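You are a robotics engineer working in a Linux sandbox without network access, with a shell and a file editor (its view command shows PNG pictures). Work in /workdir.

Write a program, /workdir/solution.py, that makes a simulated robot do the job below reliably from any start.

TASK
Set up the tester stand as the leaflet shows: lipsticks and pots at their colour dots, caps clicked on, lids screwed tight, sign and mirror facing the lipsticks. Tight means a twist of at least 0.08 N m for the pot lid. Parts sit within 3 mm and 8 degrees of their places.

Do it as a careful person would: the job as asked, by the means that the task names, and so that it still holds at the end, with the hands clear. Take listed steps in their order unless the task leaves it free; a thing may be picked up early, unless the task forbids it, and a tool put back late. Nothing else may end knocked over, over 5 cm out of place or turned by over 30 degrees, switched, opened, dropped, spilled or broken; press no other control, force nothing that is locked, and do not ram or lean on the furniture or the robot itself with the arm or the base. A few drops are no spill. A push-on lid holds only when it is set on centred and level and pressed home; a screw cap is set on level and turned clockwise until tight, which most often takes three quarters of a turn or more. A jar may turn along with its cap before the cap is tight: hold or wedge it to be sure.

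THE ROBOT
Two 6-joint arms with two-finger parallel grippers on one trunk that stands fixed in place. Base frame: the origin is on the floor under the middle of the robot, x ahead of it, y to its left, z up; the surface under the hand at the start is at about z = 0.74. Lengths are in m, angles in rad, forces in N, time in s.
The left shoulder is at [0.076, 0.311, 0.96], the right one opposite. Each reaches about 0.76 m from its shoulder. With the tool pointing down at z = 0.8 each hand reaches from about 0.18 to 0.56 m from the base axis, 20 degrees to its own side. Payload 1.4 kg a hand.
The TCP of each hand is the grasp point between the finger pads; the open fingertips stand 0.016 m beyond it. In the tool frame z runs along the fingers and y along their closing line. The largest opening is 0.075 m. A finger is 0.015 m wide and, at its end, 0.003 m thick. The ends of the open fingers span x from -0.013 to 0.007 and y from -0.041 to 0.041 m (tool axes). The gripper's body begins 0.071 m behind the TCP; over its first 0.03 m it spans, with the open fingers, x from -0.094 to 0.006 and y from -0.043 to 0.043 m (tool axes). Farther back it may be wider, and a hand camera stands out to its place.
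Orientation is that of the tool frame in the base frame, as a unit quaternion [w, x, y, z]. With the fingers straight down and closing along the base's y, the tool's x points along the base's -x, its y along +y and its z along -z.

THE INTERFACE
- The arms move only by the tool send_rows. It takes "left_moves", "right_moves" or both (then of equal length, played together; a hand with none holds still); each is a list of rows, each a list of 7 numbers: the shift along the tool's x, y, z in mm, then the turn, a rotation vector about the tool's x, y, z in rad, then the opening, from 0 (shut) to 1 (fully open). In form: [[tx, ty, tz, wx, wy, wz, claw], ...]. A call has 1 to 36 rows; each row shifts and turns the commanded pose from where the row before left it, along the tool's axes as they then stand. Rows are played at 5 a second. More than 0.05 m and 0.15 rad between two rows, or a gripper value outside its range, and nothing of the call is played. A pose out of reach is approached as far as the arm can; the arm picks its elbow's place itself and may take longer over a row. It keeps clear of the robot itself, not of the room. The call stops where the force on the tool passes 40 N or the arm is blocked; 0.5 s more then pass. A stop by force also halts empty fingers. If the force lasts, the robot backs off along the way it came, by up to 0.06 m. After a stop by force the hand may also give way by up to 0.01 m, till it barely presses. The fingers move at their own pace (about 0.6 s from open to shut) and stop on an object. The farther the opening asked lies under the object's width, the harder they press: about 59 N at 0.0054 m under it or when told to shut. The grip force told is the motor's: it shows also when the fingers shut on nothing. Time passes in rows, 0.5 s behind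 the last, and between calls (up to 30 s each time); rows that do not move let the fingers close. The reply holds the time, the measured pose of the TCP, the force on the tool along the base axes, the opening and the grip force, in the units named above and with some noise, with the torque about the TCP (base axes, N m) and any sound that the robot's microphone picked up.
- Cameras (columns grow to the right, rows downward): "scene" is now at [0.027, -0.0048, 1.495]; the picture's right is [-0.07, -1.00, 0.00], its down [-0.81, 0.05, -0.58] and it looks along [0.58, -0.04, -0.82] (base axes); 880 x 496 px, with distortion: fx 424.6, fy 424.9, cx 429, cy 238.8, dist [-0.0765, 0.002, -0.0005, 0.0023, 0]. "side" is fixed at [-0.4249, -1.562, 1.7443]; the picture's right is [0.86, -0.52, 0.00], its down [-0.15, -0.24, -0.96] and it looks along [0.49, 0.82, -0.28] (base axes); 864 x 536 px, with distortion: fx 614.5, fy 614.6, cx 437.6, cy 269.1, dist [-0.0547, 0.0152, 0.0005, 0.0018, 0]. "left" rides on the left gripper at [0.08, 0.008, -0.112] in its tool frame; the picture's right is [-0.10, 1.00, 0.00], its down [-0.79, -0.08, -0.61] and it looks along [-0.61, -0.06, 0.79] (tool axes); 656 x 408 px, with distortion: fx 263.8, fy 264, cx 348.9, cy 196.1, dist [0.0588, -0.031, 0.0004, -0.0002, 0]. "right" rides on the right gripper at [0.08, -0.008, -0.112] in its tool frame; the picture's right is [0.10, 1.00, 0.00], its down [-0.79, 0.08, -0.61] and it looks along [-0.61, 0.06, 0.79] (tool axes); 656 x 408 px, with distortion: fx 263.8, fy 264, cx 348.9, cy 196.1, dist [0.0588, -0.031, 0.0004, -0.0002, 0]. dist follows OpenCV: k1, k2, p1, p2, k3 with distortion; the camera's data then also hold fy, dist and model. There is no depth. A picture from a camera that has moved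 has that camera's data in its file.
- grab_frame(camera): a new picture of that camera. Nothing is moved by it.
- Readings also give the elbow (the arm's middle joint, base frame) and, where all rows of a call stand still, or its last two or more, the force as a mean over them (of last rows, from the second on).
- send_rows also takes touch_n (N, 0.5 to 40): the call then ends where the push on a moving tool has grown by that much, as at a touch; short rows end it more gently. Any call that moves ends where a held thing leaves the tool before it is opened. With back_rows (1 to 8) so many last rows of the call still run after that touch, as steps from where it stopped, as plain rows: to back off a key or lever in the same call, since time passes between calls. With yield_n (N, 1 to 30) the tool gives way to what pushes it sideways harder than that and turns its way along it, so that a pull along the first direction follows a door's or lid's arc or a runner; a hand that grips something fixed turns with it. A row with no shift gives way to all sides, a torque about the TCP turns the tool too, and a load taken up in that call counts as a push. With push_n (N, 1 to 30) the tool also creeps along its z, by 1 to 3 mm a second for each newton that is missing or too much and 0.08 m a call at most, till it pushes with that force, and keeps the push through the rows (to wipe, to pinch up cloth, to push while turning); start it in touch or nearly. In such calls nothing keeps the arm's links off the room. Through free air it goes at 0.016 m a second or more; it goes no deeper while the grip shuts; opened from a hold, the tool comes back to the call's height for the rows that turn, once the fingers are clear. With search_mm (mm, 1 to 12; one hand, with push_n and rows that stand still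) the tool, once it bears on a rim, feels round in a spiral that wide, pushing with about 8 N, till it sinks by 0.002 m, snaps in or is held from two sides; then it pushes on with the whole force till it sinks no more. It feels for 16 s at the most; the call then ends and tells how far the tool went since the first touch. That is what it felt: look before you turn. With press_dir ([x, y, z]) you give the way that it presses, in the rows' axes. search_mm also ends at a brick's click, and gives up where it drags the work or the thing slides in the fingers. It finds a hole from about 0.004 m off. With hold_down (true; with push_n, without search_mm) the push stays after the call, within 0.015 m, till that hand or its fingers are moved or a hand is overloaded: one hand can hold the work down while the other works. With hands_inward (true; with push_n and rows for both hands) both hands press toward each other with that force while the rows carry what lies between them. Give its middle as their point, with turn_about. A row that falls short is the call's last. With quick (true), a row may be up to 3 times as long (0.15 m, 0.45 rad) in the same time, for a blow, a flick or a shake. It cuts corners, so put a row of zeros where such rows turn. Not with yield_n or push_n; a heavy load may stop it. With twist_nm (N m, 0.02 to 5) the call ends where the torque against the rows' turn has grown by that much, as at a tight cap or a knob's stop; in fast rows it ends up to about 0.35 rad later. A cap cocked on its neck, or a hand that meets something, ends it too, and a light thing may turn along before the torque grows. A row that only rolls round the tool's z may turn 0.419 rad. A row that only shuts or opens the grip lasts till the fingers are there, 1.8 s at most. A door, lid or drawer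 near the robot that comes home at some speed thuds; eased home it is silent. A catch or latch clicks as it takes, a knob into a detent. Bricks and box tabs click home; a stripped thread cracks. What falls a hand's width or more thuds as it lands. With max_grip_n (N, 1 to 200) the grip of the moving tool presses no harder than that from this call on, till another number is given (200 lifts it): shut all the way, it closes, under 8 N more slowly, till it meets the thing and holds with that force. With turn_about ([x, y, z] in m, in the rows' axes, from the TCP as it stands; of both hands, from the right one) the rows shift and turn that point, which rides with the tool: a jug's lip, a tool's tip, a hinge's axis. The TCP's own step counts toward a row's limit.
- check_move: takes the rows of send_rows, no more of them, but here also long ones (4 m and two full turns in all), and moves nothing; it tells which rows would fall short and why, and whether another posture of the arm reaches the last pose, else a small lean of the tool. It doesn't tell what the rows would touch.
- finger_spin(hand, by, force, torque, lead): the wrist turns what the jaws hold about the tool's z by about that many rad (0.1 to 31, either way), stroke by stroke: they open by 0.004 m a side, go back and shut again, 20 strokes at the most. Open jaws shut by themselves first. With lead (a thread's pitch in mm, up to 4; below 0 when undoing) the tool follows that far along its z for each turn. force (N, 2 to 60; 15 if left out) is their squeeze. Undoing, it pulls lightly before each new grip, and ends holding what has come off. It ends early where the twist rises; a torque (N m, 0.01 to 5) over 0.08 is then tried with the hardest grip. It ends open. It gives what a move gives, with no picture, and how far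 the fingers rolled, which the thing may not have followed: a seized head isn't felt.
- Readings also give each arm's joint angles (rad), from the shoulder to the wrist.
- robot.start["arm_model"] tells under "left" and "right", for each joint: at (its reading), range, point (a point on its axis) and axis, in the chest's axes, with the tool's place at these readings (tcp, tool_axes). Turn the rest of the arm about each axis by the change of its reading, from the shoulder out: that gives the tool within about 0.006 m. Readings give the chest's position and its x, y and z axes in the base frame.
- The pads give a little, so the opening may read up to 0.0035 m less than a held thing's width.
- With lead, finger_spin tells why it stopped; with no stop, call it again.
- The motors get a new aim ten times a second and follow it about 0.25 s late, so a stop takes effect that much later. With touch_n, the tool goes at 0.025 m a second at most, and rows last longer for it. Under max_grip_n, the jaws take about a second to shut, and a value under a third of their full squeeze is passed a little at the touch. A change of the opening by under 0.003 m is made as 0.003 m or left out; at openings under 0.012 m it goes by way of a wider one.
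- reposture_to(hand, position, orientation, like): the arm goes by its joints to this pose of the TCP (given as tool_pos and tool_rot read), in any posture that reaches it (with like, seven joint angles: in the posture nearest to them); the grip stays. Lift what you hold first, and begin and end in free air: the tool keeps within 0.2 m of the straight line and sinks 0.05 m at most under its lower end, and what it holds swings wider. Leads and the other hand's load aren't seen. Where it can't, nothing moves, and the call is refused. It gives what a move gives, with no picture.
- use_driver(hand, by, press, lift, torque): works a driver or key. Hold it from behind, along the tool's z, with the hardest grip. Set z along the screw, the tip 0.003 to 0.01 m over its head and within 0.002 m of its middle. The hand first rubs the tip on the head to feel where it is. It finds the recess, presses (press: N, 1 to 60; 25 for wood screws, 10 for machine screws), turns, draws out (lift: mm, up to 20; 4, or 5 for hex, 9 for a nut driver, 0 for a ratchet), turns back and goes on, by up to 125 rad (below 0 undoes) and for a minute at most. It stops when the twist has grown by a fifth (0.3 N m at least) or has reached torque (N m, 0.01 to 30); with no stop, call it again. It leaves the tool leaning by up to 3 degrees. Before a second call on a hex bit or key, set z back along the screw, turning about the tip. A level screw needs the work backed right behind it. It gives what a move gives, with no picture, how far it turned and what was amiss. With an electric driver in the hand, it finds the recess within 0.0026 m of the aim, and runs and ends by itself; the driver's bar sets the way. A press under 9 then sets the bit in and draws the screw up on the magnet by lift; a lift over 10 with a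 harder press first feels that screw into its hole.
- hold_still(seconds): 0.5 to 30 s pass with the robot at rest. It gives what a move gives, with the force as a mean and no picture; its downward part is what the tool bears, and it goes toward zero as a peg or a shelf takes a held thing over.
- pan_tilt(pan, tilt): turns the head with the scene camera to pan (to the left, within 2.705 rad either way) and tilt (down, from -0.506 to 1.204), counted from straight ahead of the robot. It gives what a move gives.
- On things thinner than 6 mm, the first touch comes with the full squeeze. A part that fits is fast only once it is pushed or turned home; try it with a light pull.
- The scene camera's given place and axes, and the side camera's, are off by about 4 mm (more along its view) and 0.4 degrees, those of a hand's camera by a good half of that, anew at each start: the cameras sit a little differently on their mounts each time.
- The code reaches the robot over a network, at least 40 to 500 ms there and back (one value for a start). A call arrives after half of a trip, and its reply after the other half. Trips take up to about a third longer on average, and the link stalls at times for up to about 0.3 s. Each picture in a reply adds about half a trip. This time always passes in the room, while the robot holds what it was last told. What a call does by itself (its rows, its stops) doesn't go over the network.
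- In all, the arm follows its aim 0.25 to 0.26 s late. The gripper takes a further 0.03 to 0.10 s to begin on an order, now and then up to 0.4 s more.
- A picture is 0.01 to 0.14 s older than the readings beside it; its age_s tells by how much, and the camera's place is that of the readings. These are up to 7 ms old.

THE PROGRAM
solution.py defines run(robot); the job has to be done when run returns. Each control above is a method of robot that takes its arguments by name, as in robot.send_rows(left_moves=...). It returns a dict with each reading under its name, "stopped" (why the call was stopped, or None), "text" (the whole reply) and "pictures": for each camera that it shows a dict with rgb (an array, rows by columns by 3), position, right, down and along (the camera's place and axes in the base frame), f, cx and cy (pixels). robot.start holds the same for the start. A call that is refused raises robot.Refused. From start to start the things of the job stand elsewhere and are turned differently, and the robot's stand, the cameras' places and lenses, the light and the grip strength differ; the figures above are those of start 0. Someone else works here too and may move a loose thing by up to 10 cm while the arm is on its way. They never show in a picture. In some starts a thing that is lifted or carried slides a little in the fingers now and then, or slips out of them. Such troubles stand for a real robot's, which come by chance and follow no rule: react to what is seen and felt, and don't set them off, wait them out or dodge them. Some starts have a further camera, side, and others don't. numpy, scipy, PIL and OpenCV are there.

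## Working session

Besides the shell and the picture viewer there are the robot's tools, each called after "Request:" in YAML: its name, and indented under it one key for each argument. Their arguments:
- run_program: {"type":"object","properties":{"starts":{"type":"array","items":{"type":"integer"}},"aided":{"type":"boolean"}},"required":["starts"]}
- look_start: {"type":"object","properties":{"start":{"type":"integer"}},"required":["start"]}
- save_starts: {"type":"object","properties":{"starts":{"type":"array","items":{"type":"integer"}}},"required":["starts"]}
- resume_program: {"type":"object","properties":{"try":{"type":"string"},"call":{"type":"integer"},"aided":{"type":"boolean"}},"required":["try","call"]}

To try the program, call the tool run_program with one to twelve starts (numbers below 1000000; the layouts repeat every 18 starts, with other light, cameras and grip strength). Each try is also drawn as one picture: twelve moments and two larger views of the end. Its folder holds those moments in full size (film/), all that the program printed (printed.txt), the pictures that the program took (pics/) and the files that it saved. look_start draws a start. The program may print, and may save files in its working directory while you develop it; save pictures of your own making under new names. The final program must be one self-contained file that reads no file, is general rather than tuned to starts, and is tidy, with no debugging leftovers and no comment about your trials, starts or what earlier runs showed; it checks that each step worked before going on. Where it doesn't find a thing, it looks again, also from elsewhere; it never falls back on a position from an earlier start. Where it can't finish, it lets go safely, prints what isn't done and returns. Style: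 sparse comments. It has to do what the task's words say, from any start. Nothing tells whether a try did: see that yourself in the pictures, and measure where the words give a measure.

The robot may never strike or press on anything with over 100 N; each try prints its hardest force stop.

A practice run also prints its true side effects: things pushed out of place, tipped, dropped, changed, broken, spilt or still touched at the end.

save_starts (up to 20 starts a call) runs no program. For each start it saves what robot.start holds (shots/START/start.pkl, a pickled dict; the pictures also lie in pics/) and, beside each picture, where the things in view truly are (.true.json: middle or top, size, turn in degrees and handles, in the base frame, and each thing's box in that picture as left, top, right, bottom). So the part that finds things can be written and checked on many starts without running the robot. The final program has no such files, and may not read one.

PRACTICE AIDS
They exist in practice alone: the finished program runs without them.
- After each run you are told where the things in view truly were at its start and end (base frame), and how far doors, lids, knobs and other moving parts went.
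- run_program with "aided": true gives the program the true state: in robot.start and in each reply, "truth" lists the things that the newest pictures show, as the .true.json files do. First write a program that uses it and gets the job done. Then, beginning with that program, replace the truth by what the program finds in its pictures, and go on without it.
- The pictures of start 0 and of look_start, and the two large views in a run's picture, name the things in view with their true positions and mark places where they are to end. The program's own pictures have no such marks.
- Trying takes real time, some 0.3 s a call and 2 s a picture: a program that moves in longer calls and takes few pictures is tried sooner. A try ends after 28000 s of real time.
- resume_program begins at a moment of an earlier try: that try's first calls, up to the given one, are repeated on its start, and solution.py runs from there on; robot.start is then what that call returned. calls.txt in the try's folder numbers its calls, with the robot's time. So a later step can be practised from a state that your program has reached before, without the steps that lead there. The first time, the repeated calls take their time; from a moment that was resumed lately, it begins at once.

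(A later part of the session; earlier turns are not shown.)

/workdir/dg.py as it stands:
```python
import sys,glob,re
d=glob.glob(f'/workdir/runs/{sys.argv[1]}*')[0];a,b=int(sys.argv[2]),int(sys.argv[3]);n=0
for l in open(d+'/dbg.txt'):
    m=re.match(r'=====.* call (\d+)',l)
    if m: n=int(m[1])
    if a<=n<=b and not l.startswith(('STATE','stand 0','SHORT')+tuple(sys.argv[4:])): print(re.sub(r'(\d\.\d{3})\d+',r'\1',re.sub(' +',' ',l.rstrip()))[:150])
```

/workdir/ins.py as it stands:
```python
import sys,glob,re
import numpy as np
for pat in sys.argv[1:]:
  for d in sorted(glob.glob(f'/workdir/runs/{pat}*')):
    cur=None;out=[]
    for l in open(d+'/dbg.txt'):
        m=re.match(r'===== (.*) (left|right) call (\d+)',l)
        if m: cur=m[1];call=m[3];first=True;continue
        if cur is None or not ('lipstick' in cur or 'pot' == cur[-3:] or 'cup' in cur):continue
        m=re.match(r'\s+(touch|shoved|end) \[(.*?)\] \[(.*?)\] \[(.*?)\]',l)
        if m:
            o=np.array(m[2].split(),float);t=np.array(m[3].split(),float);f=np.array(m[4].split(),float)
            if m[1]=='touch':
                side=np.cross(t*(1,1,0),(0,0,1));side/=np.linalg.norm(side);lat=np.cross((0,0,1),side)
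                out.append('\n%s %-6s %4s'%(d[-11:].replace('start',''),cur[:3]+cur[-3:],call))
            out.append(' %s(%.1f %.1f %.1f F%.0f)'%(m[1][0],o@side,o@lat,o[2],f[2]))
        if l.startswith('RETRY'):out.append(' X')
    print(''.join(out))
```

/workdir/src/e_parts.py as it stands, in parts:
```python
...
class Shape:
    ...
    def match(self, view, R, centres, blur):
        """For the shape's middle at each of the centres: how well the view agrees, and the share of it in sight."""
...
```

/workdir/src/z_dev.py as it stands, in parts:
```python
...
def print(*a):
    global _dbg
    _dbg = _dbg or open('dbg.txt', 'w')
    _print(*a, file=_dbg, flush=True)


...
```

```bash
cd /workdir; python ins.py 038_start4 038_start7 037 036 | cut -c1-130; python ins.py 040_start5 040_start10 | cut -c1-130 | head -70
```

```text
/038_4 blupot   82 t(-3.1 -1.2 1.7 F6) s(-0.4 0.5 -7.3 F2) e(-0.2 1.4 -12.2 F1)
/038_4 yelpot  103 t(-2.8 -0.9 -1.1 F4) s(5.1 -3.4 -1.6 F4) X
/038_4 yelpot  103 t(-3.2 -0.3 -1.4 F4) s(9.1 -0.0 -1.5 F7) X
/038_4 yelpot  103 t(-6.0 0.4 -1.8 F1) s(-5.4 2.1 -4.2 F2) e(-3.9 2.0 -12.8 F1)
/038_4 grepot  138 t(-3.3 -0.0 1.6 F5) s(-0.3 -0.2 -6.3 F2) e(-0.8 -0.1 -12.1 F-0)
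/038_4 swacup  381 t(0.2 -0.5 -4.4 F2) e(0.5 -0.5 -12.6 F3)
/038_4 broick  401 t(-3.3 0.8 -1.4 F2) s(-0.5 1.3 -6.7 F3) e(-0.4 1.3 -13.2 F1)
/038_4 purick  424 t(-4.0 1.7 -1.3 F1) s(-1.1 0.3 -6.6 F1) e(0.1 0.6 -12.9 F0)
/038_4 pinick  445 t(-3.3 1.4 -0.0 F4) s(-1.7 0.5 -2.4 F2) e(0.1 -0.8 -12.0 F0)
/038_4 oraick  466 t(-2.9 2.0 -1.5 F3) s(-2.0 0.7 -7.0 F2) e(-1.0 0.2 -15.7 F0)
/038_4 redick  487 t(-4.6 -1.0 -0.2 F5) s(-0.1 -0.6 -8.9 F2) e(0.2 0.4 -13.8 F-2)

/038_7 blupot   82 t(-2.3 -0.2 -1.0 F3) s(-1.4 1.3 -6.1 F1) e(-0.5 2.0 -13.2 F-0)
/038_7 yelpot  103 t(-0.8 0.1 -1.8 F3) s(-0.1 0.4 -6.1 F2) e(-0.3 1.4 -13.8 F0)
/038_7 grepot  124 t(-0.6 -1.3 -2.7 F2) e(0.5 -1.2 -14.7 F0)
/038_7 swacup  398 t(-3.8 -0.9 -0.4 F3) s(-0.2 -0.9 -9.4 F2) e(-0.3 0.4 -13.6 F0)
/038_7 broick  419 t(-3.8 -0.8 -0.3 F4) s(-3.6 -0.3 -0.6 F6) X
/038_7 broick  419 t(-3.8 1.3 -0.6 F4) s(-3.8 2.1 -1.0 F7) X
/038_7 broick  419 t(-6.4 1.9 -0.2 F4) s(-6.3 1.9 -0.6 F6) X
/038_7 broick  419 t(-3.0 0.4 -0.5 F3) s(-2.9 0.9 -1.1 F5) X
/038_7 broick  419 t(-4.8 0.8 -0.2 F4) s(-4.7 1.0 -0.6 F6) X
/038_7 broick  419 t(-3.1 1.2 -0.8 F3) s(-2.8 1.0 -1.2 F6) X
/038_7 broick  419 t(-3.8 0.8 0.3 F3) s(-3.3 0.7 -0.3 F6) X
/038_7 broick  419 t(-3.5 2.0 -0.4 F3) s(-3.6 2.0 -0.8 F8) X
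/038_7 broick  419 t(-6.1 1.1 -0.1 F3) s(-6.1 1.2 -0.6 F7) X
/038_7 broick  419 t(-1.7 1.2 -1.3 F3) s(-1.6 1.5 -1.7 F6) X
/038_7 broick  419 t(-4.2 1.9 -0.2 F2) s(-4.7 1.0 -0.8 F6) X
/038_7 broick  419 t(-2.9 1.7 -0.4 F3) s(-2.9 1.7 -1.0 F4) X
/038_7 broick  419 t(-4.4 1.7 0.3 F3) s(-4.1 1.6 -0.1 F6) X
/038_7 broick  419 t(-3.9 1.8 -0.6 F5) s(-3.9 1.7 -1.0 F5) X
/038_7 broick  419 t(-5.5 2.1 0.0 F3) s(-5.6 2.0 -0.4 F6) X
/038_7 broick  419 t(-3.6 1.3 -0.7 F3) s(-3.3 1.3 -1.1 F6) X
/038_7 broick  419 t(-4.2 1.1 -0.7 F4) s(-3.9 1.1 -1.0 F6) X
/038_7 broick  419 t(-2.9 0.6 -0.7 F2) s(-3.1 0.6 -1.2 F5) X
/038_7 broick  564 t(-5.6 -0.9 0.1 F0) s(-1.5 0.3 -8.2 F1) e(-0.5 -1.3 -14.1 F1)
/038_7 purick  589 t(-3.3 1.1 -1.2 F3) s(-1.3 1.0 -7.1 F2) e(-0.1 0.8 -9.9 F0)
/038_7 pinick  611 t(-4.6 -0.7 -0.9 F3) s(-1.4 -0.4 -7.5 F2) e(0.6 -0.2 -12.6 F-2)
/038_7 oraick  632 t(-3.6 0.7 -0.0 F5) s(0.2 -0.0 -6.9 F1) e(1.7 0.8 -14.5 F1)
/038_7 redick  653 t(-2.7 -1.2 -0.1 F5) s(-0.8 -1.1 -8.1 F1) e(0.8 -0.0 -12.6 F-1)



/040_5 blupot   82 t(-3.1 -0.5 0.9 F5) s(3.3 -0.4 0.4 F1) s(0.1 0.2 -6.9 F1) e(-0.1 0.6 -12.7 F1)
/040_5 yelpot  108 t(-1.8 -1.6 -2.8 F1) s(0.9 -1.3 -2.5 F-4) s(-1.9 -1.7 -8.3 F1) e(-0.8 -1.6 -14.5 F0)
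/040_5 grepot  130 t(-2.6 -2.2 0.8 F4) s(2.5 -1.1 2.2 F-0) s(-0.5 -1.2 -6.6 F2) e(-0.3 -0.6 -12.9 F1)
/040_5 swacup  424 t(-2.9 -0.2 -1.5 F2) s(3.0 -0.5 0.4 F-2) s(0.2 0.6 -5.8 F2) e(0.5 -0.1 -13.9 F0)
/040_5 purick  451 t(-3.9 -1.4 0.3 F3) s(0.9 0.3 0.7 F-3) s(-1.1 -0.5 -5.7 F1) e(-0.6 0.2 -15.7 F1)
/040_5 pinick  475 t(-4.3 1.2 -2.3 F2) s(12.3 -0.0 -0.9 F-1) s(-0.7 0.3 -1.4 F2) X
/040_5 pinick  475 t(-3.2 1.6 -2.3 F2) s(11.7 0.1 0.5 F-2) s(12.6 0.8 -2.2 F8) X
/040_5 pinick  475 t(-4.9 0.8 -0.7 F2) s(11.6 1.0 -1.3 F0) s(11.6 0.8 -2.2 F8) X
/040_5 pinick  475 t(-0.2 -0.3 -1.0 F3) s(15.9 0.5 -1.1 F1) s(15.2 -0.3 -2.0 F8) X
/040_5 pinick  475 t(-4.4 0.3 -2.3 F2) s(12.6 0.2 -0.5 F-3) s(11.5 0.7 -2.1 F7) X
/040_5 pinick  475 t(-4.7 -1.0 -1.4 F1) s(1.1 -0.7 -2.0 F-3) s(-0.8 -1.4 -7.1 F2) e(0.6 -0.4 -14.3 F1)
/040_5 oraick  538 t(-2.1 1.6 -2.0 F2) s(3.9 0.4 1.1 F-2) s(8.8 0.2 -0.4 F9) X
/040_5 oraick  538 t(-3.5 0.4 -1.7 F2) s(7.4 1.1 0.7 F-2) s(10.1 1.0 -0.9 F9) X
/040_5 oraick  538 t(-6.1 -0.5 -0.7 F2) s(3.0 0.2 -0.1 F-2) s(9.8 -1.4 -1.5 F9) X
/040_5 oraick  538 t(-2.7 0.4 -1.2 F2) s(9.5 -0.0 0.5 F-3) s(9.4 0.6 -0.6 F8) X
/040_5 oraick  538 t(-5.2 -0.8 -1.8 F3) s(7.9 -1.8 -0.4 F-3) s(7.8 -0.3 -1.3 F9) X
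/040_5 oraick  538 t(-2.7 0.9 -1.1 F3) s(7.5 0.1 0.4 F1) s(10.3 0.0 -0.4 F10) X
/040_5 oraick  538 t(-4.0 1.1 -2.0 F2) s(1.1 1.8 -1.6 F-2) s(-1.7 0.9 -6.1 F0) e(-1.3 1.8 -13.5 F-0)
/040_5 redick  601 t(-5.2 0.9 -2.7 F2) s(16.9 1.7 -1.2 F-2) s(3.3 1.0 -4.0 F4) e(3.9 1.5 -5.1 F4) X
/040_5 redick  601 t(-3.6 0.4 -2.6 F2) s(17.3 2.2 -0.8 F-3) s(4.9 -0.2 -3.5 F3) e(6.8 0.8 -4.3 F4) X
/040_5 redick  601 t(-4.5 -0.9 -2.8 F2) s(12.5 -0.2 -0.9 F-2) s(8.0 -0.4 -3.9 F4) X
/040_5 redick  601 t(-0.0 -0.6 -1.4 F2) s(12.3 0.1 -3.3 F-1) s(10.3 -0.7 -4.1 F4) X
/040_5 redick  601 t(-2.9 -0.2 -2.0 F2) s(10.3 1.0 -3.4 F-2) s(8.6 0.4 -4.1 F4) X
/040_5 redick  601 t(-3.1 1.2 -1.3 F1) s(16.1 2.3 -1.2 F-3) s(4.4 1.0 -3.7 F3) e(0.8 1.4 -4.8 F4) X
/040_5 redick  601 t(-4.0 -0.3 -1.7 F2) s(16.4 0.0 -1.3 F-2) s(5.6 -0.2 -3.8 F4) e(6.0 -0.3 -4.5 F4) X
/040_5 redick  601 t(-5.1 -0.7 -2.2 F1) s(12.6 0.1 -1.7 F-3) s(11.2 -0.5 -3.5 F5) X
/040_5 redick  601 t(-1.9 1.0 -1.8 F1) s(13.4 0.9 -1.9 F-1) s(5.7 1.1 -4.2 F4) e(2.5 1.8 -5.3 F3) X
/040_5 redick  601 t(-4.8 -0.8 -2.0 F2) s(8.9 -0.6 -2.4 F-2) s(5.6 -0.8 -3.5 F4) e(2.6 -2.2 -4.4 F4) X
/040_5 redick  710 t(-2.7 2.2 -0.8 F4) s(2.7 1.5 0.2 F-2) s(-1.6 1.3 -7.7 F2) e(0.4 1.0 -14.1 F-1)
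/040_5 broick  732 t(-3.1 -0.4 0.9 F-2) s(9.5 -3.5 0.7 F4) s(8.6 -5.6 -0.1 F8) X
/040_5 broick  732 t(-6.3 -2.8 1.6 F8) s(11.2 -4.8 3.1 F-1) s(8.9 -4.8 1.0 F6) X
/040_5 broick  732 t(-8.5 -6.9 0.3 F0) s(12.0 0.8 0.8 F-2) s(9.9 -2.1 -1.3 F6) X
/040_5 broick  732 t(-2.2 2.2 -7.0 F2) s(13.2 -5.7 5.7 F-0) s(8.8 -8.9 0.3 F8) X
/040_5 broick  732 t(-2.4 1.1 -2.8 F-1) s(0.1 1.1 -2.7 F-0) s(-1.7 1.8 -13.6 F-1) e(-1.4 0.2 -16.7 F4)

040_10 blupot   82 t(-3.1 -0.8 -1.5 F2) s(1.8 0.5 -1.2 F-2) s(-1.5 0.4 -8.3 F1) e(0.0 -0.1 -14.6 F-0)
040_10 yelpot  104 t(-2.5 0.6 -2.4 F1) s(16.4 1.8 1.9 F-3) s(17.7 0.5 -0.8 F8) X
040_10 yelpot  104 t(-3.6 1.1 -1.1 F1) s(16.7 1.9 2.1 F-2) s(16.9 0.8 -0.6 F8) X
040_10 yelpot  104 t(-5.0 1.5 -0.8 F4) s(1.1 3.4 0.2 F-3) s(-1.9 2.1 -6.0 F2) e(-0.4 2.7 -14.6 F0)
040_10 grepot  138 t(-2.6 -1.2 -1.2 F1) s(19.5 -1.1 0.9 F-3) s(17.8 -2.4 -1.2 F7) X
040_10 grepot  138 t(-3.4 -1.0 -1.6 F2) s(1.9 -0.6 -2.3 F-3) s(-1.4 -0.9 -8.1 F2) e(-0.6 -2.1 -14.3 F-0)
040_10 swacup  430 t(0.2 -0.2 -3.6 F1) s(16.7 0.9 0.6 F-4) s(-4.2 -7.3 1.7 F11) X
040_10 swacup  430 t(-2.6 -0.1 -2.2 F1) s(15.8 2.1 2.0 F-2) s(-2.7 -6.0 2.4 F11) X
040_10 swacup  430 t(-3.6 1.0 -0.9 F7) s(16.4 1.2 0.9 F-2) s(-5.4 -7.6 1.5 F9) X
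040_10 swacup  430 t(-1.3 -0.2 -1.4 F3) s(18.0 1.3 1.3 F-3) s(1.5 -6.6 1.6 F11) X
040_10 swacup  430 t(-3.1 0.5 -1.4 F3) s(15.9 0.8 1.3 F-2) s(-6.5 -6.6 1.7 F9) X
040_10 swacup  430 t(-4.1 1.3 0.2 F2) s(18.3 1.5 1.0 F-2) s(-6.7 -7.3 1.2 F9) X
040_10 swacup  430 t(-3.7 0.9 -1.0 F4) s(16.2 1.6 1.2 F-2) s(-5.0 -7.0 1.5 F10) X
040_10 swacup  430 t(-4.6 -0.0 -0.4 F6) s(14.8 0.8 1.4 F-1) s(-7.7 -5.9 1.5 F9) X
040_10 swacup  430 t(-2.8 1.3 -1.5 F2) s(16.7 0.3 1.0 F-1) s(-2.0 -5.8 1.5 F8) X
040_10 swacup  430 t(-5.0 1.3 -0.6 F3) s(16.7 0.6 1.2 F-2) s(-5.1 -7.9 1.3 F11) X
040_10 swacup  533 t(-5.1 0.1 -2.0 F2) s(22.1 0.6 -0.7 F-1) s(23.9 -0.1 -2.4 F9) X
040_10 swacup  533 t(-4.2 1.3 -1.4 F2) s(3.3 -0.7 -1.8 F-1) s(0.5 -0.3 -7.0 F2) e(1.0 -0.2 -15.2 F-1)
040_10 purick  570 t(-2.9 1.2 -2.2 F2) s(9.2 1.6 1.2 F-1) s(3.9 1.9 0.9 F7) X
040_10 purick  570 t(-1.4 1.4 -2.0 F2) s(9.0 0.6 1.2 F-2) s(-1.3 1.5 -4.0 F1) e(-1.1 1.5 -13.6 F0)
040_10 pinick  600 t(-2.5 -0.2 -1.4 F2) s(1.0 0.1 -1.7 F-0) s(-1.5 0.3 -7.2 F2) e(-0.6 0.9 -15.9 F1)
040_10 oraick  622 t(-3.6 0.3 -1.5 F2) s(11.8 -0.2 -0.8 F-2) s(5.9 -1.2 -1.1 F6) X
040_10 oraick  622 t(-3.7 0.5 -0.5 F2) s(10.9 1.0 -0.7 F-2) s(6.5 -0.2 -1.3 F8) X
040_10 oraick  622 t(-6.3 0.9 -1.4 F2) s(8.6 0.7 -0.1 F-2) s(4.2 -0.5 -1.1 F7) X
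040_10 oraick  622 t(-3.0 0.5 -1.7 F1) s(13.1 0.9 -0.7 F-2) s(3.2 -1.2 -0.7 F5) X
040_10 oraick  622 t(-6.1 0.3 -0.5 F2) s(0.5 1.5 -1.1 F1) s(-2.7 1.2 -6.6 F2) e(-0.0 1.0 -14.2 F-0)
040_10 redick  668 t(-3.9 -0.4 -1.3 F3) s(8.9 -0.2 0.6 F-2) s(2.3 -0.2 0.5 F10) X
040_10 redick  668 t(-3.4 0.6 -2.4 F2) s(10.0 0.3 0.6 F-1) s(3.1 -0.5 0.4 F9) X
040_10 redick  668 t(-4.9 0.2 -1.4 F3) s(6.7 -1.3 0.4 F-2) s(2.8 -0.7 0.2 F11) X
040_10 redick  668 t(-3.5 0.0 -1.3 F2) s(10.0 -1.2 0.7 F-2) s(-2.0 1.0 -4.2 F2) e(-1.0 1.0 -16.6 F0)
040_10 broick  708 t(-5.8 0.6 -0.9 F2) s(10.3 -0.3 0.3 F-1) s(-3.4 1.6 -2.3 F3) e(-0.7 1.8 -16.4 F1)
```

```bash
cd /workdir; grep -n -A5 "def wrist_step" old/v38/b_arm.py; python dg.py 040_start8 1297 1410 | head -75; python dg.py 040_start9 1148 1330 | head -50
```

```text
168:    def wrist_step(self, shift):
169-        """The turn of the wrist that moves the held part's foot sideways by this much."""
170-        ways = np.eye(6)[3:5]
171-        J = np.stack([((self.model(self.q + 1e-4 * way, 0) - self.model(self.q, 0)) @ self.hold)[:2, 3] / 1e-4 for way in ways], 1)
172-        return np.linalg.solve(J, shift[:2]) @ ways
173-
===== sign left call 1297 2293.2
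spot plate 0.41 [0. 0. 0.]
take sign 3.02 True lean 0.0 skew 0.453 0.027 0.087
sharpen 0.41 0.78 [-0.297 -0.212 -0.037]
sharpen 0.5 0.67 [-1.342 -0.429 -0.036]
miss [ 1.8 -5.6 2.2 15. -7.7 32.9]
sharpen 0.46 0.78 [ 0.144 1.895 -0.047]
sharpen 0.46 0.67 [ 0.564 -1.668 0.041]
miss [ -0.7 1.4 0.1 -5.9 -13.4 23.6]
pinch 0.006 [-0.014 0.002 0.000] [ 7.9 -2.4 0.6]
drawn [-0.022 0.000 0.027] 0.003 [ 8.4 -3. -1.2]
width 0.003 58.5
plate 0.84 [ 0. 0.1 -0. -10.1 14.1 -2.2]
 hover [ 3. -5.2 9.9] [ -97. -209. 3.] [ 3.8 -4.2 -0.3] 0.003
 touch [ 4.1 -7.8 5.5] [ -87. -235. -12.] [-0.3 -3.6 12.1] 0.003
 shoved [ 1.5 -8.3 5.3] [-104. -228. -7.] [ 2.8 -5. 2.9] 0.003
 shoved [ 0.8 -8.5 5. ] [ -96. -122. -9.] [-5.3 3.9 3.7] 0.003
 shoved [ 1.7 -8.3 5.3] [-86. -22. -4.] [-7.1 3.8 3.3] 0.003
 shoved [ 2. -8.7 4.5] [-87. -19. -9.] [-0.6 -2.5 8.9] 0.003
RETRY
plate 0.68 [-0. 0. -0.1 -4.9 5.7 -1.6]
 hover [ 3.3 -4.5 8.6] [ -95. -209. 5.] [0.2 0.8 1.5] 0.003
 touch [12.5 -5.1 -5. ] [ -95. -242. -2.] [1.2 0.2 2.1] 0.003
 shoved [ 9.6 -5.5 -3.4] [-103. -236. -4.] [ 7.6 -4.4 -0.8] 0.003
 shoved [ 8.8 -9.8 -4.3] [-104. -134. -9.] [-4.1 4. -1.4] 0.003
 shoved [ 8.6 -10.5 -9.6] [-101. -23. -2.] [-5.5 4.9 -2.4] 0.003
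 shoved [ 8.6 -10.9 -10. ] [-100. -22. -4.] [-4.4 4.9 -1.1] 0.003
RETRY
plate 0.84 [ 0. 0. -0. -9. 12.8 -1.7]
 hover [ 2.2 -3.1 8. ] [ -94. -210. 8.] [ 5.1 -5.3 0.2] 0.003
 touch [11.5 -4.7 -4.7] [ -93. -245. -2.] [ 1.7 -0.4 1.9] 0.003
 shoved [ 8.7 -5.6 -3.5] [-101. -237. -3.] [ 7.3 -5.4 -1.9] 0.003
 shoved [ 8.3 -9.1 -4.7] [-100. -128. -6.] [-3.2 4.3 -1.3] 0.003
 shoved [ 7.8 -9.5 -9.5] [-96. -21. -2.] [-5.9 3.9 -2.5] 0.003
 shoved [ 7.9 -9.9 -10. ] [-94. -18. -4.] [-4.5 4.4 -1.8] 0.003
RETRY
plate 0.74 [-0. 0. -0. -7.8 9.4 -0.2]
 hover [ 7.8 -6.2 7.8] [-101. -215. 7.] [ 0.8 -0.1 0.7] 0.003
 touch [10.7 -5. -6.6] [ -96. -228. 5.] [1.3 0.7 2.1] 0.003
 shoved [ 6.6 -5. -3.4] [-102. -230. -1.] [ 7.6 -5.4 -1.3] 0.003
 shoved [ 6.6 -9.6 -4.5] [-103. -124. -5.] [-3.3 4.2 -1. ] 0.003
 shoved [ 6.5 -10.4 -10.2] [-96. -19. 0.] [-5.8 4.7 -1.1] 0.003
 shoved [ 7.1 -11.1 -11.4] [-93. -16. -3.] [-4.8 4.4 -2.2] 0.003
RETRY
plate 0.84 [ -0. 0. -0. -11. 14.6 -1.4]
 hover [ 6.4 -5.9 8.2] [-102. -225. 4.] [1.4 0.2 1.2] 0.003
 touch [ 9.9 -9.5 -5.3] [-115. -239. 5.] [1.9 0.1 2.2] 0.003
 shoved [ 7.3 -8.4 -4.9] [-115. -232. 4.] [ 7.5 -4.6 -0.9] 0.003
 shoved [ 7.2 -12.1 -5.1] [-109. -124. -8.] [-4.1 3.2 -2.1] 0.003
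 shoved [ 7.1 -10.9 -10.1] [-95. -20. -5.] [-5.6 4.8 -2. ] 0.003
 shoved [ 7.3 -11.2 -10.4] [-92. -16. -6.] [-6.2 5. -2.1] 0.003
RETRY
plate 0.79 [ -0. 0. -0.1 -10. 13.4 -1.7]
 hover [ 6.9 -4.8 7.8] [ -94. -216. 6.] [1.1 0.2 1.1] 0.003
 touch [10. -7.7 -5.8] [-106. -228. -4.] [0.8 0.1 2.3] 0.003
 shoved [ 6.5 -6.9 -4.9] [-109. -226. -9.] [ 6.6 -3.8 -0.5] 0.003
 shoved [ 6.5 -11.2 -5. ] [-109. -124. -7.] [-4. 3.1 -0.9] 0.003
 shoved [ 6.6 -9.5 -8.4] [-98. -18. -1.] [-4.9 4.5 -1.7] 0.003
 shoved [ 6.9 -10.1 -8.4] [-97. -17. -1.] [-5.4 5.4 -1.5] 0.003
RETRY
SETBACK in fit: the sign does not go in
plate 0.79 [ 0. 0. -0. -8.9 11.2 -1.7]
SETBACK in fit: the stand is not where it was
SETBACK the stand is not where it was call 1407
down [-1.4 -2.6 12.4 -3.8 -3.1 -5.9]
seated sign 0.13 [-0.2 0. 0. ] [-0.003 0. ]
seated sign 0.05 [0. 0. 0.1] [ 0. -0.]
seated sign 0.08 [-0. 0. -0.4] [ 0. -0.]
SETBACK no sign is in sight and in reach call 1435
seated sign 0.0 [0. 0. 0.] [0. 0.]
seated sign 0.11 [-0.1 0.4 -0.4] [ 0. -0.001]
seated sign 0.09 [ 0.2 0.2 -0.5] [-0.001 -0.001]
SETBACK no sign is in sight and in reach call 1487
seated sign 0.19 [ 0.3 -0.1 -0. ] [-0.001 0. ]
The tester stand is set up.
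===== mirror right call 1148 2186.6
spot plate 0.36 [ 0.003 0.008 -0. ]
take mirror 0.3 True lean 0.0 skew 0.0 0.018 0.087
sharpen 0.33 1.0 [-0.168 -0.739 0.013]
sharpen 0.33 1.0 [-0.785 -1.279 -0.040]
miss [ 1.8 -0.1 -1.7 -0.4 -0.1 32.2]
pinch 0.003 [ 0.000 0.001 -0.002] [-0.9 -1.1 3. ]
drawn [-0.001 -0.000 0.029 ] 0.003 [-0.1 0.7 -3.4]
width 0.003 55.4
plate 0.3 [ 0.2 -0.2 -0. -12.1 -18.9 -8. ]
 hover [2. 3.2 9.1] [ 145. -219. -8.] [ 0.4 -1.1 2. ] 0.003
 touch [5.4 1.1 0.5] [ 128. -232. -0.] [0.5 0. 8.5] 0.003
 shoved [ 3.7 1. -0.2] [ 135. -235. 0.] [ 5. 2.1 -1.1] 0.003
 shoved [4.2 1.7 0.3] [ 137. -131. 7.] [-4.3 -2.5 1.7] 0.003
 shoved [4.5 1.6 0.3] [132. -24. 5.] [-4.1 -1.3 2.4] 0.003
 shoved [4.5 1.3 0.3] [135. -23. -0.] [-0.1 -0.7 7.5] 0.003
RETRY
plate 0.2 [ 0.1 -0.2 -0. -1.9 -3.2 -6.1]
 hover [2.4 4.9 8.1] [ 148. -216. -1.] [0.5 0.4 1.4] 0.003
 touch [6.8 3.5 0.1] [ 142. -232. -3.] [-0.3 0.3 7.3] 0.003
 shoved [ 5.2 2.7 -0.2] [ 149. -241. -7.] [ 5.5 2. -0.3] 0.003
 shoved [5. 4. 0.3] [ 140. -130. 12.] [-3.3 -1.5 1. ] 0.003
 shoved [4.8 4. 0.1] [141. -23. 6.] [-4.3 -1.1 2.7] 0.003
 shoved [ 4.9 3.7 -0.2] [141. -22. 4.] [-0.3 1. 7.9] 0.003
RETRY
plate 0.45 [ 0.2 -0.2 0. -12.8 -21.6 -8.4]
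 hover [1.6 4.2 8.4] [ 148. -218. -4.] [ 0.7 -0.4 1.3] 0.003
 touch [1.5 4.6 1.1] [ 144. -219. -0.] [-0.8 1.3 11.5] 0.003
 shoved [1.5 4.2 0.8] [ 152. -230. -4.] [4.5 2.2 2.3] 0.003
 shoved [1.8 4.8 0.9] [ 147. -124. 6.] [-4.3 -0.3 1.7] 0.003
 shoved [2.2 4.7 0.9] [144. -15. -0.] [-4.8 -1.7 4. ] 0.003
 shoved [2.4 4.7 0.9] [145. -16. 3.] [-1.1 0.1 8.7] 0.003
RETRY
plate 0.3 [ 0.2 -0.2 -0. -12.2 -19.2 -8.4]
 hover [5.5 5.5 8.5] [ 150. -218. 5.] [-0.3 -0.1 1.1] 0.003
 touch [5.7 5.4 1.3] [ 152. -225. -14.] [-1.8 1.4 8. ] 0.003
 shoved [3.7 4.8 0.6] [ 154. -230. 13.] [4. 1.4 0.3] 0.003
 shoved [4. 6.4 1.2] [ 150. -131. 8.] [-4.7 -1.8 2.5] 0.003
 shoved [4.2 6.3 0.9] [148. -21. 5.] [-4. -1.6 3.8] 0.003
 shoved [4.4 6.1 0.8] [149. -22. 5.] [1.4 0.6 9.5] 0.003
RETRY
plate 0.3 [ 0.2 -0.2 -0. -11.9 -19. -8.3]
 hover [ 1.4 6. 10.2] [ 150. -223. 2.] [0.7 0. 1.3] 0.003
 touch [0.7 6.8 0.8] [ 150. -225. -4.] [ 0.1 0.3 10. ] 0.003
 shoved [1.4 5.5 0.9] [ 147. -225. 7.] [0.3 3.1 7.3] 0.003
 shoved [1.2 6. 0.8] [ 150. -120. 5.] [-4.5 -1.3 1.9] 0.003
 shoved [1.4 5.8 0.5] [147. -17. 1.] [-4.9 -1.3 3.8] 0.003
 shoved [1.3 5.6 0.4] [146. -17. 3.] [-0.4 1. 8.6] 0.003
RETRY
plate 0.35 [ 0.2 -0.2 -0. -12.1 -26.8 -7.9]
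```

```bash
cd /workdir; cat > slt.py <<'E'
import sys,glob,re
import numpy as np
for pat in sys.argv[1:]:
  for d in sorted(glob.glob(f'/workdir/runs/{pat}*')):
    cur=None;out=[];pl=''
    for l in open(d+'/dbg.txt'):
        m=re.match(r'===== (.*) (left|right) call (\d+)',l)
        if m: cur=m[1];call=m[3];continue
        if cur not in('sign','mirror'):continue
        if l.startswith('plate'): pl=l.split()[1]
        m=re.match(r'\s+(hover|touch|shoved|end|level|home) \[(.*?)\] \[(.*?)\] \[(.*?)\]',l)
        if m:
            o=np.array(m[2].split(),float);f=np.array(m[4].split(),float)
            if m[1]=='hover':
                out.append('\n%s %s %4s %s'%(d[-11:].replace('start',''),cur[:3],call,pl))
            out.append(' %s(%.0f %.0f %.1f F%.0f)'%(m[1][:1] if m[1]!='home' else 'H',o[0],o[1],o[2],f[2]))
        if l.startswith('RETRY'):out.append(' X')
    print(''.join(out))
E
python slt.py 03[3-8] | grep -v '^$' | cut -c1-230; python slt.py 040 | grep -v '^$' | awk '{k=$1 $3; n[k]++; if(n[k]<3)print}' | cut -c1-230
```

```text
/038_0 mir 1010 0.9 h(3 3 9.5 F2) t(3 4 -4.2 F2) s(1 5 -2.6 F-1) s(1 8 -6.6 F-1) s(1 7 -11.3 F-1) s(1 6 -11.1 F-0) e(1 2 -12.7 F-1) l(0 -0 -16.0 F-1) H(1 0 -20.9 F2)
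/038_0 sig 1043 0.79 h(0 -5 7.5 F2) t(2 -5 -4.4 F1) s(1 -5 -4.8 F-1) s(0 -6 -7.3 F-2) s(-0 -6 -9.7 F-2) s(-0 -5 -9.4 F-2) e(1 -1 -11.2 F0) l(-0 2 -16.7 F-2) H(1 1 -18.5 F0)
/038_1 mir  875 0.89 h(4 5 9.1 F1) t(2 4 -4.7 F1) s(-1 5 -2.8 F2) s(-2 5 -3.3 F2) s(-3 4 -3.8 F3) s(-2 4 -3.7 F5) X
/038_1 mir  875 0.95 h(2 5 8.4 F3) t(3 4 -4.9 F2) s(1 5 -3.9 F-0) s(1 7 -7.1 F-2) s(0 6 -11.7 F-1) s(1 6 -11.5 F-0) e(1 2 -11.7 F-0) l(-0 1 -16.7 F-1) H(1 1 -22.7 F2)
/038_1 sig  925 0.68 h(2 -5 9.2 F1) t(3 -4 2.9 F9) s(-0 -5 -3.5 F1) s(0 -6 -6.4 F-2) s(-0 -8 -9.9 F-1) s(1 -8 -9.8 F-1) e(1 -4 -12.5 F0) l(2 -2 -2.7 F2) H(2 1 -4.5 F9) X
/038_2 mir 1190 0.9 h(3 4 7.4 F2) t(3 5 -6.5 F1) s(1 6 -4.2 F-1) s(1 8 -5.7 F-0) s(0 7 -9.6 F-2) s(2 8 -8.3 F0) e(1 2 -13.1 F0) l(0 -0 -14.4 F-1) H(2 0 -22.5 F4)
/038_2 sig 1227 0.74 h(2 -4 10.1 F1) t(2 -5 -5.0 F2) s(1 -5 -5.7 F-1) s(0 -10 -6.1 F-2) s(0 -9 -9.5 F-1) s(1 -6 -8.8 F-2) e(2 -3 -12.2 F-0) l(0 -1 -14.8 F-1) H(1 -2 -19.9 F4)
/038_4 mir  828 0.95 h(3 5 7.7 F2) t(2 5 -6.1 F2) s(-0 5 -4.1 F0) s(0 8 -6.4 F-2) s(-0 7 -10.7 F-2) s(-0 5 -9.7 F-0) e(-0 3 -12.5 F-1) l(-0 0 -16.2 F-1) H(-0 1 -23.0 F2)
/038_4 sig  865 0.58 h(4 -5 9.5 F-1) t(2 -5 -6.5 F3) s(0 -5 -6.9 F-2) s(0 -7 -7.4 F-2) s(-0 -7 -11.5 F-2) s(1 -6 -10.1 F-3) e(2 -2 -15.3 F-0) l(0 0 -17.2 F-2) H(1 -0 -20.9 F3)
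/038_6 mir  810 0.8 h(3 4 9.9 F2) t(3 4 -4.4 F1) s(1 5 -2.9 F0) s(1 8 -4.6 F-2) s(1 7 -7.9 F-2) s(2 7 -7.7 F-0) e(2 2 -10.3 F-1) l(1 -1 -14.9 F0) H(2 0 -20.6 F4)
/038_6 sig  848 0.79 h(3 -3 6.9 F2) t(1 -2 -4.7 F2) s(-0 -2 -4.6 F-1) s(-1 -3 -8.1 F-2) s(-1 -2 -13.4 F-0) s(-1 -2 -12.5 F-2) e(1 -1 -10.0 F-0) l(-1 0 -17.7 F-1) H(0 -1 -18.3 F2)
/038_7 mir 1229 0.74 h(2 3 7.3 F2) t(2 3 -6.5 F1) s(1 5 -4.0 F-1) s(1 8 -7.2 F-1) s(1 6 -11.1 F-1) s(1 6 -11.4 F-1) e(2 1 -10.6 F0) l(0 -0 -17.2 F-1) H(1 -0 -21.8 F3)
/038_7 sig 1266 0.42 h(2 -4 7.9 F2) t(3 -4 -4.6 F1) s(-5 -5 -3.1 F-0) s(-12 -4 -11.1 F-2) s(-10 -5 -12.8 F-2) s(-10 -3 -14.1 F-2) e(-9 3 -12.4 F-1) l(-11 4 -17.7 F-1) H(-10 4 -22.0 F3)
040_10 mir 1155 1.0 h(3 4 9.0 F2) t(3 5 -3.9 F5) s(2 5 -4.2 F-2) s(2 6 -5.7 F-0) s(1 8 -8.9 F-1) s(2 8 -8.8 F3) e(1 0 -9.7 F-0) e(1 -0 -14.7 F-1) e(0 -1 -16.7 F-2) H(1 -1 -17.4 F8)
040_10 sig 1190 0.63 h(0 -2 7.8 F1) t(1 -1 -2.8 F4) s(-0 -1 -3.0 F1) s(-0 -5 -4.3 F-1) s(-1 -6 -9.0 F-1) s(0 -5 -9.2 F-1) e(1 -2 -11.4 F-1) e(-1 2 -13.5 F-2) e(-0 3 -14.4 F-2) H(-0 1 -16.2 F7)
040_11 mir 1213 0.95 h(-0 5 8.8 F2) t(-0 6 -4.1 F6) s(-0 5 -3.6 F-1) s(-0 5 -6.6 F-1) s(-1 6 -9.2 F-0) s(-1 6 -9.4 F-0) e(1 1 -8.6 F1) e(-0 -1 -14.5 F-2) e(-0 -1 -15.7 F-0) H(1 -1 -16.5 F6)
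040_11 sig 1254 0.11 h(-1 -1 6.9 F1) t(2 -3 -2.3 F7) s(1 -4 -2.3 F-1) s(0 -4 -2.5 F1) s(0 -4 -3.2 F2) s(1 -4 -3.5 F6) X
040_11 sig 1254 0.47 h(3 -4 7.5 F2) t(2 -3 -1.8 F9) s(-1 -5 -1.8 F2) s(-4 -7 -2.1 F2) s(-4 -7 -2.2 F2) s(-4 -6 -2.4 F9) X
/040_5 mir 1080 0.85 h(1 4 7.5 F2) t(3 4 -6.2 F3) s(2 6 -2.6 F-0) s(2 10 -6.8 F-1) s(1 7 -11.0 F-1) s(1 6 -11.0 F-1) e(2 1 -10.0 F0) e(1 1 -14.7 F-2) e(1 -0 -17.3 F-1) H(2 1 -20.2 F4)
/040_5 sig 1121 0.58 h(2 -4 8.2 F2) t(1 -3 -6.8 F5) s(-0 -3 -6.6 F-0) s(-1 -6 -6.9 F-2) s(-0 -7 -11.5 F-1) s(0 -5 -9.5 F-4) e(1 0 -13.2 F-1) e(-0 1 -14.9 F-2) e(-0 2 -16.8 F-2) H(0 0 -20.8 F5)
/040_8 mir  596 0.95 h(1 2 7.4 F2) t(0 2 -1.4 F6) s(2 5 -8.0 F-1) s(2 8 -6.0 F-2) s(1 7 -8.9 F-2) s(1 5 -9.9 F1) e(2 -1 -13.4 F-1) e(1 -4 -11.6 F-2) e(1 -3 -14.0 F-1) H(2 -0 -21.7 F5)
/040_8 mir 1262 1.0 h(2 2 8.7 F2) t(3 2 -6.8 F3) s(1 4 -3.4 F-1) s(1 7 -5.8 F-1) s(1 6 -10.6 F-1) s(1 5 -10.4 F-2) e(1 1 -9.9 F-1) e(1 0 -13.8 F-1) e(0 -1 -16.6 F-0) H(1 0 -20.7 F5)
/040_8 sig 1297 0.84 h(3 -5 9.9 F-0) t(4 -8 5.5 F12) s(2 -8 5.3 F3) s(1 -8 5.0 F4) s(2 -8 5.3 F3) s(2 -9 4.5 F9) X
/040_8 sig 1297 0.68 h(3 -4 8.6 F2) t(12 -5 -5.0 F2) s(10 -6 -3.4 F-1) s(9 -10 -4.3 F-1) s(9 -10 -9.6 F-2) s(9 -11 -10.0 F-1) X
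/040_9 mir  420 1.0 h(1 3 7.8 F1) t(3 6 -6.9 F4) s(2 6 -3.9 F-0) s(2 8 -5.8 F-1) s(1 6 -10.2 F-2) s(2 6 -10.4 F-0) e(2 -0 -13.6 F-1) e(2 -5 -13.4 F-1) e(1 -4 -15.9 F-2) H(2 -0 -21.0 F4)
/040_9 mir 1148 0.3 h(2 3 9.1 F2) t(5 1 0.5 F8) s(4 1 -0.2 F-1) s(4 2 0.3 F2) s(4 2 0.3 F2) s(4 1 0.3 F8) X
/040_9 mir 1148 0.2 h(2 5 8.1 F1) t(7 4 0.1 F7) s(5 3 -0.2 F-0) s(5 4 0.3 F1) s(5 4 0.1 F3) s(5 4 -0.2 F8) X
/040_9 sig 1387 0.79 h(1 -5 7.2 F1) t(2 -4 -7.1 F4) s(1 -5 -6.4 F-2) s(-0 -6 -8.6 F-2) s(-1 -6 -12.5 F-1) s(-0 -6 -12.6 F-1) e(1 2 -10.5 F-0) e(-0 2 -15.8 F-2) e(0 3 -17.6 F-2) H(0 0 -21.3 F5)
```

```bash
cd /workdir; cat src/d_stand.py | sed -n 1,75p; grep -n -i "plate\|sign\|mirror" src/e_parts.py src/g_kinds.py
```

```text
# ---------------------------------------------------------------- the stand, in mm of its own frame

HOLES, HOLE_Y, STEP_TOP = (-100, -50, 0, 50, 100), -46, 26.4
POCKETS, RING, POCKET_Y, DECK, POCKET_TOP = (-98, -34, 30), 98, 10, 20, 34
RAILS, SLOT_Y, RAIL_TOP = ((-128.1, 32.2), (41, 131)), 63.4, 40


def stand_model():
    edges = [box_edge(-135, 135, -68.1, -24.2, STEP_TOP, -1, 30, 8),
             round_edge((RING, POCKET_Y, POCKET_TOP), 17.4, 1, 24),
             round_edge((RING, POCKET_Y, POCKET_TOP), 21.4, -1, 24)]
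    boxes = [((-135, -68.1, 0), (135, -24.2, STEP_TOP)), ((-140, -75, 0), (140, 75, 6)),
             ((-135, -24, 0), (135, 55, DECK))]
    for x in HOLES:
        edges += [round_edge((x, HOLE_Y, STEP_TOP), 10, 1, 20), round_edge((x, -61.9, STEP_TOP), 4.7, 1, 10)]
    for x in POCKETS:
        edges.append(round_edge((x, POCKET_Y, DECK + 0.3), 4.6, 1, 10))
        for half, bright in ((18.8, 1), (23.1, -1)):
            edges.append(box_edge(x - half, x + half, POCKET_Y - half, POCKET_Y + half, POCKET_TOP, bright, 7, 7))
        for u, v in ((-21, 0), (21, 0), (0, -21), (0, 21)):
            a, b = (2.1, 23.1) if u else (23.1, 2.1)
            boxes.append(((x + u - a, POCKET_Y + v - b, 0), (x + u + a, POCKET_Y + v + b, POCKET_TOP)))
    for x0, x1 in RAILS:
        count = int((x1 - x0) / 8)
        edges += [box_edge(x0, x1, 55.5, 72.9, RAIL_TOP, -1, count, 4),
                  box_edge(x0 + 4.1, x1 - 4.1, 60.9, 65.8, RAIL_TOP, 1, count, 2)]
        boxes.append(((x0, 55.5, 0), (x1, 72.9, RAIL_TOP)))
    return np.vstack(edges), np.array(boxes) * MM


STAND_EDGES, STAND_BOXES = stand_model()
STAND_OUTLINE = np.array([((-140, -75, 0), (140, 75, 7)), ((-135, -68, 0), (135, 55, STEP_TOP)),
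                          ((-121, -13, 0), (120, 33, POCKET_TOP)), ((-128, 55, 0), (131, 73, RAIL_TOP))]) * MM


def fit_fingers(view):
    """The tool's pose as its fingers show it, with the information matrix and the share of edges that match."""
    inner = np.array([[4, 0, 16], [-4.9, 0, 16], [-12.2, 0, 8], [-18.7, 0, 0], [-24.9, 0, -10], [-32.5, 0, -22]])
    outer = np.array([[6, 2.9, 15], [6.6, 4.3, 5], [7.1, 5.6, -5], [7.6, 7.3, -15], [8.1, 11, -25]])
    tip = np.array([[6, 0.5, 16], [6, 1.3, 16]])
    edges = []
    for side in (-1, 1):
        for line, bright in ((inner, -side * EY), (outer, side * EY), (tip, EZ)):
            line = (line + (view.width / MM / 2 + 0.4) * EY) * (1, side, 1)
            edges += [straight_edge(a, b, bright, 4) for a, b in zip(line, line[1:])]
    edges = np.vstack(edges)
    view.free[:] = 1
    T, shift = slide_edges(view, edges, [shifted(view.tool, view.T[:3, 2] * d) for d in np.arange(-9, 10, 3) * MM], 20)
    T = shifted(T, view.T[:3, :2] @ (shift / view.f * 0.145))
    return fit_edges([(view, edges)], T, view.tool, firmness([0.004] * 3 + [0.006] * 3), (4, 3, 2, 1.5, 1.5))


def stand_edges_in(view, T):
    points = STAND_EDGES[:, :3]
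    return STAND_EDGES[view.sees(apply(T, points)) & ~behind_boxes(points, apply(inv(T), view.T[:3, 3]), STAND_BOXES)]


def fit_stand(view, prior, sigma, slide=0):
    """The stand's pose near the prior, its information matrix, and the share of its edges that match."""
    T, reaches = prior, (3, 2, 1.5, 1.5)
    if slide:
        along, eye = view.T[:3, 2], view.T[:3, 3]
        turns = np.radians(np.arange(-2, 2.1, 2) if slide < 25 else np.arange(-8, 8.1, 2))
        poses = [frame(eye + along * depth, rot(along * turn)) @ frame(-eye) @ prior
                 for turn in turns for depth in ((0,) if slide < 25 else (-0.012, 0, 0.012))]
        edges = STAND_EDGES[~behind_boxes(STAND_EDGES[:, :3], apply(inv(T), eye), STAND_BOXES)]
        T, shift = slide_edges(view, edges[::2], poses, slide)
        points = apply(T, edges[::25, :3])
        goal = view.project(points) + shift
        swing = gauss_newton(lambda w: (view.project((points - eye) @ rot(w).T + eye) - goal).ravel(), np.zeros(3), 2)[0]
        T, reaches = frame(eye, rot(swing)) @ frame(-eye) @ T, (6, 5, 4, 3) + reaches
    edges = stand_edges_in(view, T)
    if len(edges) < 40:
        return prior, np.zeros((6, 6)), 0.0
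    return fit_edges([(view, edges)], T, prior, firmness(sigma), reaches)
src/e_parts.py:128:    def template(self, direction, distance):
src/e_parts.py:143:        edges, inner, spots, paints = self.template(tuple(np.round(unit(eye) * 16)), round(np.log(norm(eye)) / 0.262))
src/e_parts.py:184:class Plate(Shape):
src/e_parts.py:185:    """A plate with a coloured border whose lower edge is hidden in a slot."""
src/e_parts.py:215:SIGN, MIRROR = Plate(150, "rose"), Plate(80, "black")
src/g_kinds.py:9:        self.least_score = 0.14 if isinstance(shape, Plate) else 0.3
src/g_kinds.py:21:THE_MIRROR = Kind("mirror", MIRROR, "right", [], 8, 30)
src/g_kinds.py:22:THE_SIGN = Kind("sign", SIGN, "left", [], 8, 30)
src/g_kinds.py:23:KINDS = [THE_MIRROR, THE_SIGN, *POTS, SWAB_CUP, LIDS, *(LIPSTICKS[i] for i in (0, 2, 3, 1, 4)), CAPS]
src/g_kinds.py:24:# what is fixed on the mats, in their own frames: the plates' holders and the lipsticks' hoops
src/g_kinds.py:25:HOLDERS = {THE_SIGN: (0, (0, 0.089, 0.006)), THE_MIRROR: (1, (0.044, 0.089, 0.006))}
src/g_kinds.py:49:         [Seat(THE_MIRROR, 86, SLOT_Y, SLOT_FLOOR, RAIL_TOP)],
src/g_kinds.py:50:         [Seat(THE_SIGN, -48, SLOT_Y, SLOT_FLOOR, RAIL_TOP)]]
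src/g_kinds.py:51:SPARE_SLOT = Seat(THE_MIRROR, -20, SLOT_Y, SLOT_FLOOR, RAIL_TOP)
src/g_kinds.py:80:        self.fixed = [ROBOT_PLATE, block((-0.21, 0, 0), (0.21, 0.1, 0.3), self.leaflet)]
src/g_kinds.py:118:            if part.seat or part.kind is THE_MIRROR:
src/g_kinds.py:133:                found = [find_plate(kind.shape, views, self.holder(kind), 0.009)]
src/g_kinds.py:143:                    for view in views if kind is not THE_SIGN else ():
src/g_kinds.py:168:            score, T = find_plate(part.shape, views, part.T, 0.012)
src/g_kinds.py:169:            print("spot plate", round(score, 2), (T - part.T)[:3, 3])
```

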